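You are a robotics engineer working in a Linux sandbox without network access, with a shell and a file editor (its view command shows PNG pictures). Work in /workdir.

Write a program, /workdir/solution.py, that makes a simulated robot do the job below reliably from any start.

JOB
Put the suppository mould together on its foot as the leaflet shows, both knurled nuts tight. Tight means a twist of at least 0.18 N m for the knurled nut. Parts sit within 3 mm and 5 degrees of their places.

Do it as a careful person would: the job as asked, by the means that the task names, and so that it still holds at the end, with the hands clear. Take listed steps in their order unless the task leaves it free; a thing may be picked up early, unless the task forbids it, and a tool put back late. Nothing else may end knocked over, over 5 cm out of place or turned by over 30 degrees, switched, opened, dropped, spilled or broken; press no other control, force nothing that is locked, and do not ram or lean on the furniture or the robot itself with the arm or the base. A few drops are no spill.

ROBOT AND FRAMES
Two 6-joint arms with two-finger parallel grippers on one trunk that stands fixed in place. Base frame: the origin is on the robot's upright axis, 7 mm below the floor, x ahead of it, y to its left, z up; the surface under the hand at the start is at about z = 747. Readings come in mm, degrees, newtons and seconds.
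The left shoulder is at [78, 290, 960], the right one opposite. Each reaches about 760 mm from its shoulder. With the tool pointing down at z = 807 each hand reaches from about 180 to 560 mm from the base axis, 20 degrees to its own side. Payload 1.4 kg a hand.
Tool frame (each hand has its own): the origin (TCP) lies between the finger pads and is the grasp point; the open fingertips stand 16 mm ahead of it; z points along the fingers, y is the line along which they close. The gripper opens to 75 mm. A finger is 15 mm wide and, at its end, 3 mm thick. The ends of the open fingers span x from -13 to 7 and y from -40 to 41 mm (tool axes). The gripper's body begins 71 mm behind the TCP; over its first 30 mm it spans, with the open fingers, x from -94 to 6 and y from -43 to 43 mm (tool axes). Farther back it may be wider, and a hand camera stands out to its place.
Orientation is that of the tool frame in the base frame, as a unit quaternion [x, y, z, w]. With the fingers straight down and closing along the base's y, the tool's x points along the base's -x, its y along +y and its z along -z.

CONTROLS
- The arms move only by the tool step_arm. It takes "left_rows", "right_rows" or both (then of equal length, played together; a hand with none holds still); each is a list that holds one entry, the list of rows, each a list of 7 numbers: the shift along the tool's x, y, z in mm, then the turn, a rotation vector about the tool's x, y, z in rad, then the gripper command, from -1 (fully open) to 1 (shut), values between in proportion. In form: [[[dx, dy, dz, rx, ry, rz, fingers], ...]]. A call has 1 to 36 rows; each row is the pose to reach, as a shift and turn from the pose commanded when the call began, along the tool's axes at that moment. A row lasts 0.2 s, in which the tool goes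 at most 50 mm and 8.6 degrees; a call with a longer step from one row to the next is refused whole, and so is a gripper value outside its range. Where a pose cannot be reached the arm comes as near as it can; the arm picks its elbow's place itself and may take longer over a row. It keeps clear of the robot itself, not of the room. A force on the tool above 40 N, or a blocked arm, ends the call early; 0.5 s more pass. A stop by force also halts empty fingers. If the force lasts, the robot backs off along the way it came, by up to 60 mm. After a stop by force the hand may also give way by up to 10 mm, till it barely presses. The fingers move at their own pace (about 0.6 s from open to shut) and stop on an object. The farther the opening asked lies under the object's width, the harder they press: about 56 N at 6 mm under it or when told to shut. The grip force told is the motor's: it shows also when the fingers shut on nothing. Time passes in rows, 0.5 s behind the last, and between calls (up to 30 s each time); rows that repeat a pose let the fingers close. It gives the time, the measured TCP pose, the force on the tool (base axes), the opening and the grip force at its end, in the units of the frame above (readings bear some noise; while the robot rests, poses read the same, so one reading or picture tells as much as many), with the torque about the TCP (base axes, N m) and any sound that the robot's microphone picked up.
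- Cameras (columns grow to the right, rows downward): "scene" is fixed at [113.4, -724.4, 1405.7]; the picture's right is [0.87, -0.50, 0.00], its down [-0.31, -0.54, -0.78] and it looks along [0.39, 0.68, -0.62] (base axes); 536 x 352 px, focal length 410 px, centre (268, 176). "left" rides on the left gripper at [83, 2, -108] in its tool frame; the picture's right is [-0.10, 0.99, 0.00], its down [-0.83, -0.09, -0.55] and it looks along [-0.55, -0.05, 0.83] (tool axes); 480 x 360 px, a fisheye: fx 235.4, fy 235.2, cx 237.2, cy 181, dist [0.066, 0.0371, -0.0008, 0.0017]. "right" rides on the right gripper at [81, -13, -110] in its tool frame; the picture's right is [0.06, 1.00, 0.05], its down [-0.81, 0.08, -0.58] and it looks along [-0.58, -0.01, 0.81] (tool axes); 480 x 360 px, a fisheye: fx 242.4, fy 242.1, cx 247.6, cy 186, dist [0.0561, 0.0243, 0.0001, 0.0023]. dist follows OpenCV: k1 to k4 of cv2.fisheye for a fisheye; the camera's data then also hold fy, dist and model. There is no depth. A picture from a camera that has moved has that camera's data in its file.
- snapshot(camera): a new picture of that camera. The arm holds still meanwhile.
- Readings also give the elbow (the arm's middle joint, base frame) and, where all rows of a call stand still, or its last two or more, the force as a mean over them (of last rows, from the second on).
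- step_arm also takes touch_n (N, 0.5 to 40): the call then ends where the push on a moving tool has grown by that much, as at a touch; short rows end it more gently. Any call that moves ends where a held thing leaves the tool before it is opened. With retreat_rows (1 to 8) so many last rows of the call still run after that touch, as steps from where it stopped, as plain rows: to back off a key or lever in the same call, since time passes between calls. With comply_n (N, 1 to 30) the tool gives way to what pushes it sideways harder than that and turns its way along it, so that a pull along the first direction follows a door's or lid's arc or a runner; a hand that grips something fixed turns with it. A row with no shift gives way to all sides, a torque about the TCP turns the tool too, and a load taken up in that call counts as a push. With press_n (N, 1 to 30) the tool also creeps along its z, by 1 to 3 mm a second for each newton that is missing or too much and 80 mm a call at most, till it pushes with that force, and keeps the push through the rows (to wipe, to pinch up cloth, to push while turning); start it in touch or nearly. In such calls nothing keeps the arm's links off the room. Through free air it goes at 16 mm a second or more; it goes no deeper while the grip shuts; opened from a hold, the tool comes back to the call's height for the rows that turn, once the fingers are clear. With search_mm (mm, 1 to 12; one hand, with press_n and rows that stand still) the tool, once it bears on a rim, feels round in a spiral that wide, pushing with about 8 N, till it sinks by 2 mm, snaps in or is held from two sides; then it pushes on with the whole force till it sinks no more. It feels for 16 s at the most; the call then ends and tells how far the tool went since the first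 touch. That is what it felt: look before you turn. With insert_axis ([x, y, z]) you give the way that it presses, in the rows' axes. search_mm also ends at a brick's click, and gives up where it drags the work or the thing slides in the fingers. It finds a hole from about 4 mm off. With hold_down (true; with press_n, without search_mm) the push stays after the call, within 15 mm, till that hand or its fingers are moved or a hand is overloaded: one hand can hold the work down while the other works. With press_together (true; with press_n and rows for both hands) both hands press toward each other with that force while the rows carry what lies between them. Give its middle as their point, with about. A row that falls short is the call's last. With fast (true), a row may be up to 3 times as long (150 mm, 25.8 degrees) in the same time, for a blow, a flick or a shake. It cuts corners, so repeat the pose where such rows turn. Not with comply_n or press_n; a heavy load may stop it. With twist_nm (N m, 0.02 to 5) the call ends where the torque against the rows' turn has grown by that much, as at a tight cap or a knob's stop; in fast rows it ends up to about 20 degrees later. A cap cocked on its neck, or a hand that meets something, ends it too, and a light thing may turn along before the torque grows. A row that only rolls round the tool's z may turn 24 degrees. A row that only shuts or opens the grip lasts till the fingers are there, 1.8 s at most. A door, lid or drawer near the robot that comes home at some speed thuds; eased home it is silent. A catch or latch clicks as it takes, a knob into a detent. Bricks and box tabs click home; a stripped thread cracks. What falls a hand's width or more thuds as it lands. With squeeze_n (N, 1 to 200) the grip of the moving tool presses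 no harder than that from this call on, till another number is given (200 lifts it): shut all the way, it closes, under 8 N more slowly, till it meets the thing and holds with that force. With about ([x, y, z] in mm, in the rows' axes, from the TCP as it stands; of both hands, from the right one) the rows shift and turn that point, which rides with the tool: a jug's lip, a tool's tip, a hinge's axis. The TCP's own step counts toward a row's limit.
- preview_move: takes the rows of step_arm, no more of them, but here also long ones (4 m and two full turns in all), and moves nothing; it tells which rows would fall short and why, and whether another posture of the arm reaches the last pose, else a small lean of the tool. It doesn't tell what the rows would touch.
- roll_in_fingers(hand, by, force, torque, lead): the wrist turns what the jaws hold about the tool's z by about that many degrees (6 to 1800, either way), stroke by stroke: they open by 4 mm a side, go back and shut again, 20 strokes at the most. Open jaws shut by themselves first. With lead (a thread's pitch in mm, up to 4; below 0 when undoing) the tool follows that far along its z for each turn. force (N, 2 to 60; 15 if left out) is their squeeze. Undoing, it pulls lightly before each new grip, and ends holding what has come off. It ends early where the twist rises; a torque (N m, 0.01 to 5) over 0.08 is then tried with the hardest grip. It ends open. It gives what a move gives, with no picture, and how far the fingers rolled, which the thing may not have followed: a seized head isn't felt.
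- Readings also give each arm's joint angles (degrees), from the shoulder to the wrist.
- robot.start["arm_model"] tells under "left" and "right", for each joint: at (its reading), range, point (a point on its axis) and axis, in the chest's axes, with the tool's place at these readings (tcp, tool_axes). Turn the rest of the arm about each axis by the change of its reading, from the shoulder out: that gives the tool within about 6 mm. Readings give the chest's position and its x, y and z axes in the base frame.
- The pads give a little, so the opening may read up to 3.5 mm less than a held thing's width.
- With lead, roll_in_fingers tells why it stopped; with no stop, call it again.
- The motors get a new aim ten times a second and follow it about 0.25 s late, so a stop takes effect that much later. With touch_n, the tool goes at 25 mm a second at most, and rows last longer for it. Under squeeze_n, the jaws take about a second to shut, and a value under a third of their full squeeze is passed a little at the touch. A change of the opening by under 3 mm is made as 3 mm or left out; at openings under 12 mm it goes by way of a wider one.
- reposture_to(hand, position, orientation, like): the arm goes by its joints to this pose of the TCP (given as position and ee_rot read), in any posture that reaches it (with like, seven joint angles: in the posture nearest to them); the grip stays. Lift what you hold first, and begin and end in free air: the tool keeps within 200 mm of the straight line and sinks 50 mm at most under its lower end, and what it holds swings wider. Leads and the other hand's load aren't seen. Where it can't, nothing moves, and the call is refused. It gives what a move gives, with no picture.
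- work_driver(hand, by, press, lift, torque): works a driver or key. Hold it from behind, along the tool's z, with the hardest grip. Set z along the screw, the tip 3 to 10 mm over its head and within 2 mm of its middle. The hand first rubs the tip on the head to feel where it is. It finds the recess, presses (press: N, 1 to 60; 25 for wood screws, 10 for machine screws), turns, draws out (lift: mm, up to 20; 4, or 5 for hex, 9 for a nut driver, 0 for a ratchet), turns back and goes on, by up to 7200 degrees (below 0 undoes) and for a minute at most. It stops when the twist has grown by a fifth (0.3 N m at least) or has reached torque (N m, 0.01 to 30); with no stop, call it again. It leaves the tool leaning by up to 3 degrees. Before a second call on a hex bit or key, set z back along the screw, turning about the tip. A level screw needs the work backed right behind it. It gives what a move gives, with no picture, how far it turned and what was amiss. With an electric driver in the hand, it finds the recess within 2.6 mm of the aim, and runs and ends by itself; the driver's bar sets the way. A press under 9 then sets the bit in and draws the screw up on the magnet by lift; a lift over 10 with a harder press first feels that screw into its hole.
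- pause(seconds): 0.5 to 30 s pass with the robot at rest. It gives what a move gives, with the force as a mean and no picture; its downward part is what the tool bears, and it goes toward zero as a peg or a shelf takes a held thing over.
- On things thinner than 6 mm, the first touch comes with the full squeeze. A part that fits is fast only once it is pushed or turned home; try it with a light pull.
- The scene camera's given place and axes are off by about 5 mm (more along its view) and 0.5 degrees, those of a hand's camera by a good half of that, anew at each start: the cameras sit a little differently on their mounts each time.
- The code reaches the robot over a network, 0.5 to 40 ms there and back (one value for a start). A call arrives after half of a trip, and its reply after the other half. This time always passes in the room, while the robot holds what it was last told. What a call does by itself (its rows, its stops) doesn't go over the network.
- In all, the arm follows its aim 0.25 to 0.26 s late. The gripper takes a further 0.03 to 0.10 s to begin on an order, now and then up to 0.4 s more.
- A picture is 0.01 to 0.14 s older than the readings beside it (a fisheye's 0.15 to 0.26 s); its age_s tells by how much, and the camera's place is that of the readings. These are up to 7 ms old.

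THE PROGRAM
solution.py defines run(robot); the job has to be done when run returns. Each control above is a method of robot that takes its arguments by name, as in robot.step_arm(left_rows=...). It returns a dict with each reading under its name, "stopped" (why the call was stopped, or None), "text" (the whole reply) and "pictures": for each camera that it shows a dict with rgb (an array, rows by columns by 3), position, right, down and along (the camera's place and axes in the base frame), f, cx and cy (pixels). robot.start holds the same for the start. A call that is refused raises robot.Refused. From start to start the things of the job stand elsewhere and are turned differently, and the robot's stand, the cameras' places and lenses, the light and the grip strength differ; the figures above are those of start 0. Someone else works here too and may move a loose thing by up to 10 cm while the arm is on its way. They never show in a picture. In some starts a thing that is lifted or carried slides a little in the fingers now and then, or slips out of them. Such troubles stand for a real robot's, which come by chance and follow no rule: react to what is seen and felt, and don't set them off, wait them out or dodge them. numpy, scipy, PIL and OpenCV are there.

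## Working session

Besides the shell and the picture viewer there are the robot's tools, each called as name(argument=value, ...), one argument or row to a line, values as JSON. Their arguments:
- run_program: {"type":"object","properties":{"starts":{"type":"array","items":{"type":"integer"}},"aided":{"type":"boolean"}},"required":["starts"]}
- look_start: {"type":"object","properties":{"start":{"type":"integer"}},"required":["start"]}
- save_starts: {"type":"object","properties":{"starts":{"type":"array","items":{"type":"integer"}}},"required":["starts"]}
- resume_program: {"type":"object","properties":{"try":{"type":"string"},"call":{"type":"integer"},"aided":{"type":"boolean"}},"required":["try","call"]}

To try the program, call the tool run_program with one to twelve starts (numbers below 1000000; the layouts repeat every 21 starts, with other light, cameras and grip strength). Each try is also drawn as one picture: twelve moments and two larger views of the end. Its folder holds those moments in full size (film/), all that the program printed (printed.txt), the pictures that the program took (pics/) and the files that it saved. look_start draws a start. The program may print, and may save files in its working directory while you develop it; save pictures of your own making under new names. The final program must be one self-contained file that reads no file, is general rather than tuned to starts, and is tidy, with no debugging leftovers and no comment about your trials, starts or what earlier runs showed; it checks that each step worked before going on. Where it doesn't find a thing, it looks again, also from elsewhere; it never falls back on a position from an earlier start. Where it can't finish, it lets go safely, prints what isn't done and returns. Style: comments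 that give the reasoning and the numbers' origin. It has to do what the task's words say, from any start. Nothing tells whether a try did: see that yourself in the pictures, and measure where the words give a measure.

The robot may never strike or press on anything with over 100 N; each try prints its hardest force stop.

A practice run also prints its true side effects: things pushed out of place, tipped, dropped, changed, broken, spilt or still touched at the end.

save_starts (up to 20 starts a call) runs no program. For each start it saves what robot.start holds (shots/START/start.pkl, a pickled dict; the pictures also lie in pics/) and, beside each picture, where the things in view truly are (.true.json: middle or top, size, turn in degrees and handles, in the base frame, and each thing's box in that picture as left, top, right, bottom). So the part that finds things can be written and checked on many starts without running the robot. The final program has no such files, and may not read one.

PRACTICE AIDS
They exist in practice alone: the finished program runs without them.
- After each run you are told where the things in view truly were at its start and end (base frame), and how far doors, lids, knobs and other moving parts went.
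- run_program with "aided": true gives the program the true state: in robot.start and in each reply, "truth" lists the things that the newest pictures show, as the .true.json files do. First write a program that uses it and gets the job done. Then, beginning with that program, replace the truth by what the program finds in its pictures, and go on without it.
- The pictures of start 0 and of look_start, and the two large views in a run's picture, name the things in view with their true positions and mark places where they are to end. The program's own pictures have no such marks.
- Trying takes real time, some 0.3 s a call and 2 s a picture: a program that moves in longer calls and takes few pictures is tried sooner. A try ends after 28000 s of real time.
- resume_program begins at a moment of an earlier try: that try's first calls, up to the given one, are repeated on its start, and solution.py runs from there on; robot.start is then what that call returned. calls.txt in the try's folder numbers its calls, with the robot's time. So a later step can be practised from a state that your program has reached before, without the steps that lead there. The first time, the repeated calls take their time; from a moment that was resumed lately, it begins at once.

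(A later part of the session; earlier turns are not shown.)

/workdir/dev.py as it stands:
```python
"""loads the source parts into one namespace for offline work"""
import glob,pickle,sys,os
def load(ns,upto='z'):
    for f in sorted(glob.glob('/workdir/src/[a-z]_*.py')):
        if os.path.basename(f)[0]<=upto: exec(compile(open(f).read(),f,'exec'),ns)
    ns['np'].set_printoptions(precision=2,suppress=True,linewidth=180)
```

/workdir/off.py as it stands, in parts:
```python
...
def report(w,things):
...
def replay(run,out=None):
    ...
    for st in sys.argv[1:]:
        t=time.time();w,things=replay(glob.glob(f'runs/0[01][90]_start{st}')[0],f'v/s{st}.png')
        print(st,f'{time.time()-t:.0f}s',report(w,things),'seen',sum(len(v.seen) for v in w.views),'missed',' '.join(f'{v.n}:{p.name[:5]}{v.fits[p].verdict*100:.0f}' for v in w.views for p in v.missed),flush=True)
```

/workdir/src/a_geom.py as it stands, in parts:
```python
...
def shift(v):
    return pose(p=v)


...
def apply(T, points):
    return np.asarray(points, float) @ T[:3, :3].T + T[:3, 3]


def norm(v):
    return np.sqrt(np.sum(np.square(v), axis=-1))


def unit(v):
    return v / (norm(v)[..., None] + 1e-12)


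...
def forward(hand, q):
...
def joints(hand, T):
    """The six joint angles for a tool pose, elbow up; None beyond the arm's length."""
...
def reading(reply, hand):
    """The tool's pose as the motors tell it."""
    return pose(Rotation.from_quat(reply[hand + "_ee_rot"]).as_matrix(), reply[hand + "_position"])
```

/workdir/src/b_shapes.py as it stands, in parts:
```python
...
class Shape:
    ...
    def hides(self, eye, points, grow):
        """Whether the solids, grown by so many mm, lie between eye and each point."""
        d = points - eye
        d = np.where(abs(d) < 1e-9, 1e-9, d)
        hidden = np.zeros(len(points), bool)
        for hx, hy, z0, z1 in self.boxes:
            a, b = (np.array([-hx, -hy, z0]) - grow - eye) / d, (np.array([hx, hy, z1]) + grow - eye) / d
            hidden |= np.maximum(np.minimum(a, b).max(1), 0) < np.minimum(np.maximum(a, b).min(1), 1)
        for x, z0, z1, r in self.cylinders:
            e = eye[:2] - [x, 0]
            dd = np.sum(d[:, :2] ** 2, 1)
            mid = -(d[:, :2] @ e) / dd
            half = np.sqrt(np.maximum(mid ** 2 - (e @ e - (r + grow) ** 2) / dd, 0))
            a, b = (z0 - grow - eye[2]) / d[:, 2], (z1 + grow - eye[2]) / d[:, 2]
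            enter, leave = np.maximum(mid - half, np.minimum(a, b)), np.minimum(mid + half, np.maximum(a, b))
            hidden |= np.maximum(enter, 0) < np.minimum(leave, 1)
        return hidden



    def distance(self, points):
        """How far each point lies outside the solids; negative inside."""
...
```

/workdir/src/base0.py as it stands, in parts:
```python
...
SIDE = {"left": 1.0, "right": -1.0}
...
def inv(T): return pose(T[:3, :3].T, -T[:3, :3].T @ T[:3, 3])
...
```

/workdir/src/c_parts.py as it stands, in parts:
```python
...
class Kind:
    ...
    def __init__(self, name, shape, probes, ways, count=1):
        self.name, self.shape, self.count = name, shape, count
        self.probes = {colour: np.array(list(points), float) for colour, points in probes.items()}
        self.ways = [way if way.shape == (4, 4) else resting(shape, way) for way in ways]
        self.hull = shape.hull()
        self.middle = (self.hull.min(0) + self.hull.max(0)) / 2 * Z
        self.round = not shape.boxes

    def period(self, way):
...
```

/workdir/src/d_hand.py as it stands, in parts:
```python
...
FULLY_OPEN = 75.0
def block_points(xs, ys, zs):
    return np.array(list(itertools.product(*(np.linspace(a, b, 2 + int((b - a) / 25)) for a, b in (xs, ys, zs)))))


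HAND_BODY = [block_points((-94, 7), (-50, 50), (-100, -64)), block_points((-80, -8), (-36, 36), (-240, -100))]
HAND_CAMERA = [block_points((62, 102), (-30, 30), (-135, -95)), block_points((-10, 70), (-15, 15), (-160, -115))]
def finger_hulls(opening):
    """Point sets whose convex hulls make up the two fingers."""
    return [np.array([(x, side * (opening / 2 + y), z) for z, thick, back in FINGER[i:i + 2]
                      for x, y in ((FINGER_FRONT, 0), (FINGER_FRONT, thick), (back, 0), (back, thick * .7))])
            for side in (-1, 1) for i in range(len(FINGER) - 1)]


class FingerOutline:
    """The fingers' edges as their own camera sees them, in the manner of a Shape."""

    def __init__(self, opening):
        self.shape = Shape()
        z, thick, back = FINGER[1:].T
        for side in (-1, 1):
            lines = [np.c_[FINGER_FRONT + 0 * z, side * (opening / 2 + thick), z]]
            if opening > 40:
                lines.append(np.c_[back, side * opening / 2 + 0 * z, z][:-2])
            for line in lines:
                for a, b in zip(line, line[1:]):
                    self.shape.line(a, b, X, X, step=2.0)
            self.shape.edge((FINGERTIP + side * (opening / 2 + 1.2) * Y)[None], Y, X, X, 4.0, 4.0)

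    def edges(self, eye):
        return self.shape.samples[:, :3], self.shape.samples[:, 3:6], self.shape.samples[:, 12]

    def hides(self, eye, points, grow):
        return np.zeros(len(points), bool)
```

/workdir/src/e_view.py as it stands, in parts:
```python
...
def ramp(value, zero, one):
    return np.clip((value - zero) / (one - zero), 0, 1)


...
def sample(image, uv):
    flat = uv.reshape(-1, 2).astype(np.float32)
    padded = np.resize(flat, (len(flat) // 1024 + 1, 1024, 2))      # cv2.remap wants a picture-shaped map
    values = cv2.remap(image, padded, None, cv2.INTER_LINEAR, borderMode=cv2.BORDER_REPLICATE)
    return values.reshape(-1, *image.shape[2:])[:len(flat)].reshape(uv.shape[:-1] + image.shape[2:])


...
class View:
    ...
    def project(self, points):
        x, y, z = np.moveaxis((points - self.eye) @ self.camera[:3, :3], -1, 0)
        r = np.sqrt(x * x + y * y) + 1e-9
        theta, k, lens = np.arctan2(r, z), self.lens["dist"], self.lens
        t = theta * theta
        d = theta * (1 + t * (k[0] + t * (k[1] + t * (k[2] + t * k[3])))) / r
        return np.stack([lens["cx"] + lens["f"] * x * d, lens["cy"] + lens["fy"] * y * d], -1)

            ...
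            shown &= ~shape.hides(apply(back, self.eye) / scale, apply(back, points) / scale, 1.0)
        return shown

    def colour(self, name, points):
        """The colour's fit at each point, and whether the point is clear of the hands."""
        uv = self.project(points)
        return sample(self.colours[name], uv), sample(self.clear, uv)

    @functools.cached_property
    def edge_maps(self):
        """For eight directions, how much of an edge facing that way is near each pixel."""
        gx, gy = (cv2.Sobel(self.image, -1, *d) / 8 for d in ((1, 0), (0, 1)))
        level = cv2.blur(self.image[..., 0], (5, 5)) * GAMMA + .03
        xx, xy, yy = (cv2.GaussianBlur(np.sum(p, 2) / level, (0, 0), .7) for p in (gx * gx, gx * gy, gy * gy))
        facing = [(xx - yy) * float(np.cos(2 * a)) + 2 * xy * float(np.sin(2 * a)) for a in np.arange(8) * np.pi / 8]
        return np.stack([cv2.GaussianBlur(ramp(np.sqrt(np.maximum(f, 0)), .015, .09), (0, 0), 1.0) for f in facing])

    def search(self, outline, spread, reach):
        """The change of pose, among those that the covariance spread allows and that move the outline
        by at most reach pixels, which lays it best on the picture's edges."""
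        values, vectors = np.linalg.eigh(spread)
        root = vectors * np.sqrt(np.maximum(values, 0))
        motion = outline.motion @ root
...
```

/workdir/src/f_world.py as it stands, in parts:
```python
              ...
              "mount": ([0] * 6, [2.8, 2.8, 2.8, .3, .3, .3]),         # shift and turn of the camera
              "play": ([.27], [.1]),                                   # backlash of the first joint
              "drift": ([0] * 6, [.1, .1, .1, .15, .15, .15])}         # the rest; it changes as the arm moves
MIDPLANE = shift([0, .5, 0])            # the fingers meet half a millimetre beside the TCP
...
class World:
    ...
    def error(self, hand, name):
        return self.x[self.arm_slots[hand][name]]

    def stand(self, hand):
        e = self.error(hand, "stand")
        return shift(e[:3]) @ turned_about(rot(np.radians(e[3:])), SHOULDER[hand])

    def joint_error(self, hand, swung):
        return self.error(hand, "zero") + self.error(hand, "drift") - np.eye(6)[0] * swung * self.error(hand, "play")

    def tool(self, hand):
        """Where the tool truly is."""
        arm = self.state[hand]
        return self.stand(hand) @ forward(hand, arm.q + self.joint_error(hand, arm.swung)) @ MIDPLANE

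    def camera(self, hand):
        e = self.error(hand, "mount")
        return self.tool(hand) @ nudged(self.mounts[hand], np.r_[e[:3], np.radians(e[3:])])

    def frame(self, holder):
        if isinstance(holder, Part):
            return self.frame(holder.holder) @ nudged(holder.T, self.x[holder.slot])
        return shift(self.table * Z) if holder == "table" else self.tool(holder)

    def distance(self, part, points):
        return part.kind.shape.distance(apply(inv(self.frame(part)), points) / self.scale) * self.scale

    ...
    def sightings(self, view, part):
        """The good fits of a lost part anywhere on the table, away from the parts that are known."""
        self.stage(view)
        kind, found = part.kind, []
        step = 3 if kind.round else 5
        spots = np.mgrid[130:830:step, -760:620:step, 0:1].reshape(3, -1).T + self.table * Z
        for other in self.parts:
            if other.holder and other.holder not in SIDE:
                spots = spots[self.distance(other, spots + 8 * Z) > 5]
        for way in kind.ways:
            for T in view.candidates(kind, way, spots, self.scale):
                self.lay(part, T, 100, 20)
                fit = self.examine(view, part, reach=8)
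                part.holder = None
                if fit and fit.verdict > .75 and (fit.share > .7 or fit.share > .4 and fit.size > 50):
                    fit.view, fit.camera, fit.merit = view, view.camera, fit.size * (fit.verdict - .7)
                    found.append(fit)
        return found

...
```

View /workdir/v/m.png

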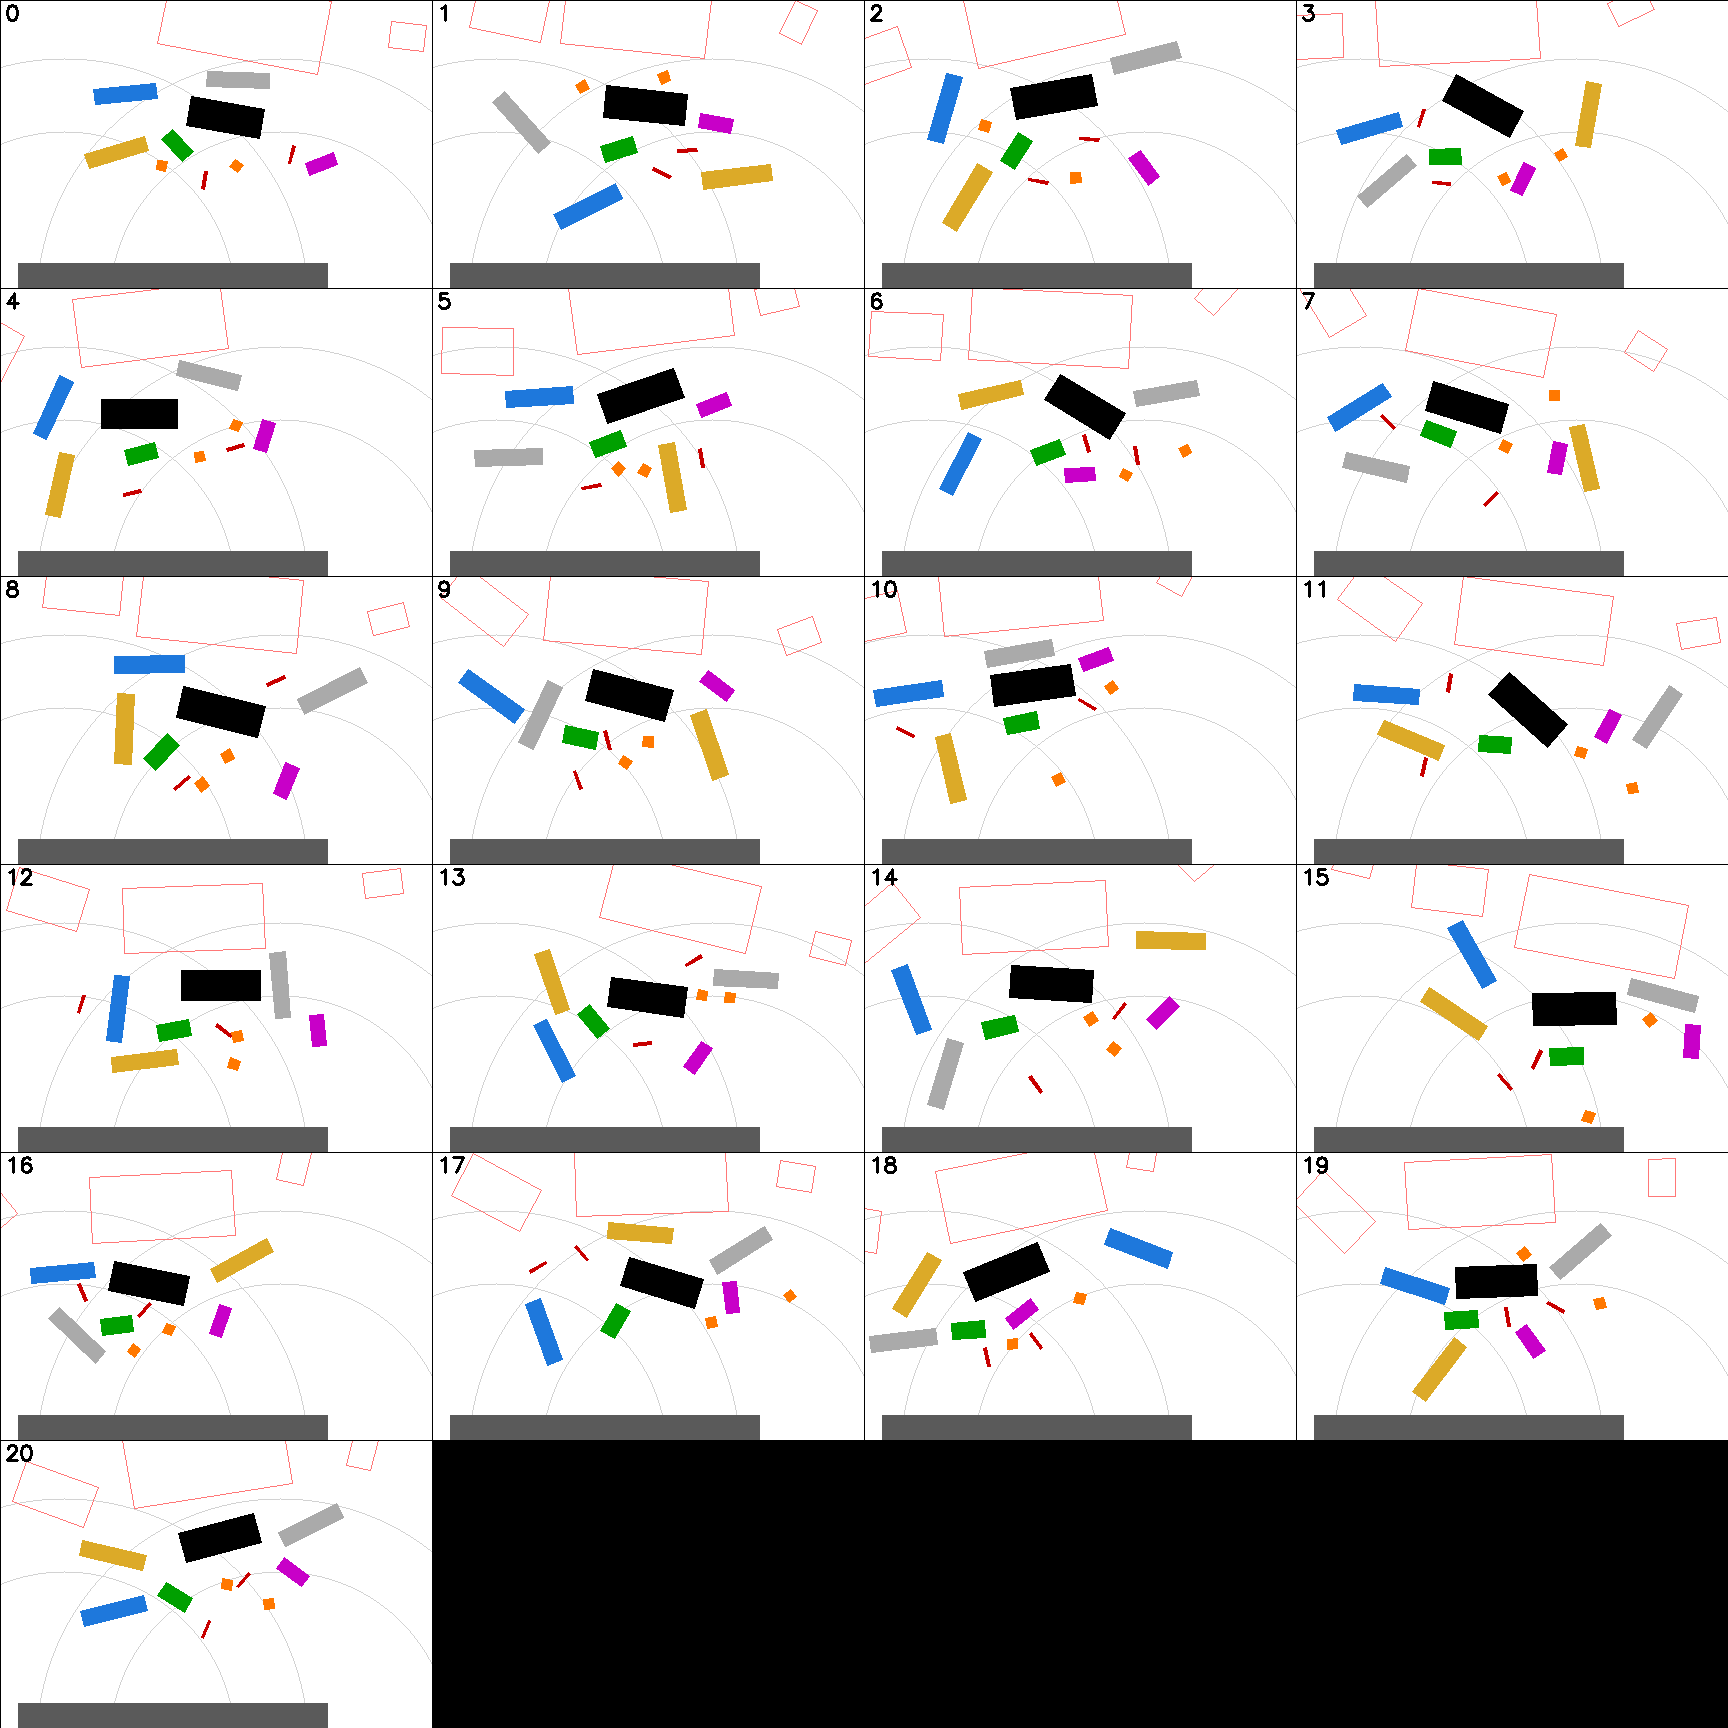

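```bash
cd /workdir && python3 - <<'E'
import re
s=open('src/f_world.py').read()
s=s.replace('''              "play": ([.27], [.1]),                                   # backlash of the first joint
              "drift": ([0] * 6, [.1, .1, .1, .15, .15, .15])}         # the rest; it changes as the arm moves''','''              "drift": ([0] * 6, [.18, .1, .1, .15, .15, .15])}        # backlash and flex; they change as the arm moves''')
s=s.replace('''    def joint_error(self, hand, swung):
        return self.error(hand, "zero") + self.error(hand, "drift") - np.eye(6)[0] * swung * self.error(hand, "play")
''','''    def joint_error(self, hand):
        return self.error(hand, "zero") + self.error(hand, "drift")
''')
s=s.replace('''        arm = self.state[hand]
        return self.stand(hand) @ forward(hand, arm.q + self.joint_error(hand, arm.swung)) @ MIDPLANE
''','''        q = self.state[hand].q if q is None else q
        return self.stand(hand) @ forward(hand, q + self.joint_error(hand)) @ MIDPLANE

    def posture(self, hand, T):
        """The joint readings at which the tool truly is at T; None beyond the arm's length."""
        q = joints(hand, inv(self.stand(hand)) @ T @ inv(MIDPLANE))
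        return None if q is None else q - self.joint_error(hand)
''').replace('''    def tool(self, hand):
        """Where the tool truly is."""''','''    def tool(self, hand, q=None):
        """Where the tool truly is, now or at the joint readings q."""''')
s=s.replace('''        for other in self.parts:
            if other.holder and other.holder not in SIDE:
                spots = spots[self.distance(other, spots + 8 * Z) > 5]
''','''        spots = spots[norm(spots - view.eye) < 600]
        for other in self.parts:
            if other.holder and other.holder not in SIDE:
                near = np.flatnonzero(abs(spots[:, 1] - self.frame(other)[1, 3]) < other.kind.radius + 15)
                spots = np.delete(spots, near[self.distance(other, spots[near] + 8 * Z) < 5], 0)
''')
s=s.replace('''                    fit.view, fit.camera, fit.merit = view, view.camera, fit.size * (fit.verdict - .7)
''','''                    fit.view, fit.camera = view, view.camera
                    fit.merit = fit.size * (fit.verdict - .7) * (1.5 if way is kind.ways[0] else 1)
''')
open('src/f_world.py','w').write(s)
s=open('src/c_parts.py').read()
s=s.replace("        self.round = not shape.boxes\n","        self.round, self.radius = not shape.boxes, norm(self.hull).max()\n")
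open('src/c_parts.py','w').write(s)
s=open('src/b_shapes.py').read().replace("return hidden\n\n\n\n","return hidden\n\n")
open('src/b_shapes.py','w').write(s)
s=open('src/d_hand.py').read()
s=s.replace('''    return np.array(list(itertools.product(*(np.linspace(a, b, 2 + int((b - a) / 25)) for a, b in (xs, ys, zs)))))
''','''    """Points over the faces of a block, closer together than a stud could pass unnoticed."""
    points = np.array(list(itertools.product(*(np.linspace(a, b, 2 + int((b - a) / 12)) for a, b in (xs, ys, zs)))))
    return points[((points == points.min(0)) | (points == points.max(0))).any(1)]
''')
s=s.replace('''class FingerOutline:''','''@functools.cache
def finger_points(opening):
    hulls = np.array(finger_hulls(opening))
    return np.unique(np.round((hulls[:, :, None] + hulls[:, None, 1::2]).reshape(-1, 3) / 2, 1), axis=0)


class FingerOutline:''')
open('src/d_hand.py','w').write(s)
E
cat > src/g_arms.py <<'E'


# ----------------------------------------------------------------------------------------------
# Driving the arms, in joint angles as the motors read them
# ----------------------------------------------------------------------------------------------

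# A few degrees inside the joints' ranges, and short of a straight elbow.
LOWEST, HIGHEST = np.array([-100, -20, 30, -84, 12, -113]), np.array([100, 112, 158, 84, 168, 113])
STIFFNESS = np.array([80, 80, 80, 10, 10, 10])      # N m/rad, from the force readings against the lag
FRICTION = np.array([.3, 1, .5, .55, .5, .5])       # degrees that a command may differ before the joint follows


class Mishap(Exception):
    """A step did not go as planned. The job looks again and goes on from what it finds."""


def leeway(q):
    return -np.inf if q is None else np.minimum(q - LOWEST, HIGHEST - q).min()


def lead(hand, q, force):
    """How far the command has to lie beyond the joints for the tool to exert this force."""
    T = forward(hand, q)
    metres_per_rad = np.degrees([forward(hand, q + d)[:3, 3] - T[:3, 3] for d in np.eye(6) / 1000])
    return np.degrees(metres_per_rad @ force / STIFFNESS)


def shaken(q, size=2.0, rows=18):
    """A shake about q that fades out. Friction alone would leave the tool up to a centimetre off its
    command; after this it is within about half a millimetre."""
    i = np.arange(rows + 1)
    return q + np.outer(size * (1 - i / rows) * np.cos(2 * np.pi * i / 3), FRICTION * [1, 1, -1, 1, 1, 1])


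def eased(a, b):
    """A move between two postures that starts and ends gently."""
    t = np.linspace(0, 1, 4 + int(norm(b - a) / 4))[1:]
    return a + np.outer(t * t * (3 - 2 * t), b - a)


class Arms:
    """Rows count from the pose last commanded, which no reading tells, so it is kept here as aim."""

    def __init__(self, robot):
        self.robot, self.reply = robot, robot.start
        self.aim = {hand: self.q(hand) for hand in SIDE}
        self.aim_known = {hand: False for hand in SIDE}
        self.opening = {hand: FULLY_OPEN for hand in SIDE}

    def q(self, hand):
        return joints(hand, reading(self.reply, hand))

    def state(self):
        return {hand: SimpleNamespace(q=self.q(hand), opening=self.reply[hand + "_opening"]) for hand in SIDE}

    def steps(self, hand, a, b):
        """The way from a to b in steps that step_arm takes (50 mm, 8.6 degrees)."""
        d = gap(forward(hand, b), forward(hand, a))
        if norm(d[:3]) < 48 and norm(d[3:]) < np.radians(8.3) and abs(b - a).max() < 9:
            return [b]
        return self.steps(hand, a, (a + b) / 2) + self.steps(hand, (a + b) / 2, b)

    def play(self, hand, path, **options):
        """Commands these postures one after the other. Gives the reason if the robot stops early."""
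        path = np.vstack([self.aim[hand], np.clip(path, LOWEST - 3.5, HIGHEST + 3.5)])
        path = [q for a, b in zip(path, path[1:]) for q in self.steps(hand, a, b)]
        fingers = float(1 - 2 * self.opening[hand] / FULLY_OPEN)
        for first in range(0, len(path), 36):
            chunk, back = path[first:first + 36], inv(forward(hand, self.aim[hand]))
            rows = [gap(back @ forward(hand, q), np.eye(4)).tolist() + [fingers] for q in chunk]
            self.reply = self.robot.step_arm(**{hand + "_rows": [rows]}, **options)
            if self.arrived(hand, chunk[-1]):
                continue
            return self.reply["stopped"]
        return None

    def arrived(self, hand, q):
        """After a stop the robot's command is about where the tool stands."""
        if self.reply["stopped"]:
            q, self.aim_known[hand] = self.q(hand), False
        self.aim[hand] = q
        return not self.reply["stopped"]

    def reposture(self, hand, q):
        """The one absolute move, which also makes the aim known."""
        T, mirror = forward(hand, q), -SIDE[hand]
        like = [mirror * q[0], q[1], 0, q[2], q[3], 90 + mirror * (q[4] - 90), mirror * q[5]]
        self.reply = self.robot.reposture_to(hand=hand, position=T[:3, 3].tolist(), like=[float(a) for a in like],
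                                             orientation=Rotation.from_matrix(T[:3, :3]).as_quat().tolist())
        self.aim_known[hand] = self.arrived(hand, q)
E
cat > src/h_space.py <<'E'


# ----------------------------------------------------------------------------------------------
# Room to move in
# ----------------------------------------------------------------------------------------------

CELL = 10
PLATFORM = (172, 435, 895)      # front, sides and top of the robot's own platform
HAND_POINTS = np.vstack(HAND_BODY + HAND_CAMERA)


class Space:
    """Whatever is not of the kit (leaflet, bottle, boxes) is mapped without being recognised: a point
    is free if some view looks through it onto the mat or a known part, and so is all above it."""

    def __init__(self, world):
        self.world = world
        self.cells = np.moveaxis(np.mgrid[0:1000:CELL, -900:900:CELL, 0:400:CELL], 0, -1).astype(float)
        self.heights = np.full(self.cells.shape[:2], 240.0)
        self.field = None

    def carve(self, views):
        world = self.world
        for view in views:
            free = cv2.medianBlur((view.colours["mat"] > .5).astype(np.uint8), 5)
            for part in world.parts:
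                hull = apply(world.frame(part), part.kind.hull * world.scale) if part.holder == "table" else None
                if hull is not None and (unit(hull - view.eye) @ view.camera[:3, 2] > .1).all():
                    outline = cv2.convexHull(np.round(view.project(hull)).astype(np.int32))
                    cv2.fillConvexPoly(free, outline, 1)
                    cv2.polylines(free, [outline], True, 1, 7)
            free = cv2.erode(free * view.clear, np.ones((3, 3)))
            for height in (130, 80, 45, 20, 0):
                seen = sample(free, view.project(self.cells[:, :, 0] + (world.table + height) * Z)) > .5
                self.heights[seen] = np.minimum(self.heights[seen], height)
        x, y, z = np.moveaxis(self.cells, -1, 0)
        taken = (z < self.heights[..., None]) | (x < PLATFORM[0]) & (abs(y) < PLATFORM[1]) & (z + world.table < PLATFORM[2])
        self.field = (ndimage.distance_transform_edt(~taken) - .5) * CELL

    def fixed(self, points):
        """The distance of each point from what is not of the kit."""
        cells = (points - self.cells[0, 0, 0] - self.world.table * Z) / CELL
        return ndimage.map_coordinates(self.field, cells.T, order=1, mode="nearest")

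    def room(self, points, ignore=(), enough=30.0):
        """The least distance of the points from everything but the table and the ignored parts."""
        world = self.world
        least = min(enough, self.fixed(points).min())
        points = points[points[:, 2] < world.table + 100 + least]
        for part in world.parts:
            if part.holder and part.holder not in SIDE and part not in ignore and least > 0:
                origin = (part if part.holder == "table" else world.foot).T[:2, 3]
                radius = (part if part.holder == "table" else world.foot).kind.radius
                near = points[norm(points[:, :2] - origin) < radius * world.scale + least]
                if len(near):
                    least = min(least, world.distance(part, near).min())
        return least

    def hand_room(self, T, opening, touched=(), gone=()):
        """The room round a hand. Its fingers may be at the table and at the touched parts."""
        body = apply(T, HAND_POINTS)
        least = self.room(body, gone, min(20.0, body[:, 2].min() - self.world.table))
        return self.room(apply(T, finger_points(round(opening))), [*touched, *gone], least)

    def strain(self, hand, T, opening, touched=(), gone=(), rise=45):
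        """How awkward it is to come down to T from so much higher: 0 if easy, infinite if impossible."""
        margin = leeway(self.world.posture(hand, T))
        if margin > 0:
            margin = min(margin, leeway(self.world.posture(hand, shift(rise * Z) @ T)) + 2)
        room = self.hand_room(T, opening, touched, gone) if margin > 0 else 0
        return ramp(margin, 15, 0) + 2 * ramp(room, 14, 2) ** 2 if room > 2 else np.inf
E
cat > t10.py <<'E'
from off import *
import off
load(globals(),'h')
ims=[]
for st in map(int,sys.argv[1:]):
    t=time.time();w,things=replay(glob.glob(f'runs/0[01][90]_start{st}')[0]);t1=time.time()
    S=Space(w);S.carve(w.views);print(st,f'{t1-t:.0f}s {time.time()-t1:.1f}s',report(w,things),flush=True)
    pickle.dump(dict(x=w.x,P=w.P,mounts=w.mounts,parts=[(p.holder,p.T) for p in w.parts],heights=S.heights,start=w.arms.robot.start),open(f'v/w{st}.pkl','wb'))
E
export OMP_NUM_THREADS=1 OPENBLAS_NUM_THREADS=1; (python3 t10.py 0 1 2 3 4 5 6 7 8 9 10 > v/a.txt 2>&1 & python3 t10.py 11 12 13 14 15 16 17 18 19 20 > v/b.txt 2>&1; wait); cat v/a.txt v/b.txt
python3 - <<'E'
import pickle,cv2,numpy as np
ims=[]
for s in range(21):
    d=pickle.load(open(f'v/w{s}.pkl','rb'));H=d['heights']
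    im=cv2.applyColorMap((np.sqrt(H/240)*255).astype(np.uint8),cv2.COLORMAP_VIRIDIS)
    for h,T in d['parts']: im[int(T[0,3]/10+.5),int(T[1,3]/10+90.5)]=(0,0,255)
    ims.append(cv2.resize(im[::-1,::-1],None,fx=2,fy=2,interpolation=0))
ims+=[ims[0]*0]*3
cv2.imwrite('v/m.png',np.vstack([np.hstack(ims[i:i+4]) for i in range(0,24,4)]))
E
```

```text
0 16s 0.1s scale +0.005 z +0.7 off [-6.92 -5.48] rms 1.6
1 18s 0.1s scale +0.003 z -0.7 off [-0.1  -2.94] rms 1.4
2 18s 0.1s scale +0.003 z +1.3 off [-3.06 -2.6 ] rms 1.5
3 17s 0.1s scale +0.002 z +1.0 off [-1.98  0.25] rms 1.0
4 17s 0.1s scale +0.004 z +1.3 off [-1.08 -3.29] rms 1.3
5 19s 0.1s scale +0.002 z +2.7 off [4.46 2.04] rms 0.7
6 18s 0.1s scale +0.003 z -2.4 off [ 0.3  -0.76] rms 0.9
7 18s 0.1s scale +0.003 z +1.7 off [-3.09 -1.25] rms 0.9
8 18s 0.1s scale +0.003 z +0.4 off [8.25 0.91] rms 0.8
9 18s 0.1s scale +0.004 z +2.5 off [ 5.64 -2.07] rms 0.6
10 17s 0.1s scale +0.002 z +1.2 off [-4.62  3.15] rms 1.0
11 17s 0.1s scale +0.004 z +1.0 off [-2.99 -3.29] rms 1.7
12 19s 0.1s scale -0.000 z +0.4 off [-6.2   1.98] rms 0.8
13 17s 0.1s scale +0.003 z +1.9 off [-5.2   0.79] rms 0.5
14 19s 0.1s scale +0.003 z +1.7 off [-6.13  2.45] rms 1.0
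15 19s 0.1s scale +0.005 z -2.5 off [-0.81 -6.36] rms 2.0 weak nut TILT nut
16 17s 0.1s scale +0.005 z +1.8 off [ 0.51 -0.72] rms 0.5
17 17s 0.2s scale +0.004 z -1.3 off [-2.88 -6.89] rms 2.3
18 18s 0.1s scale +0.006 z -0.6 off [-3.79  0.28] rms 0.9
19 17s 0.1s scale +0.001 z +1.6 off [5.56 1.19] rms 0.6
20 17s 0.1s scale +0.003 z +0.6 off [ 2.53 -1.22] rms 0.8
```

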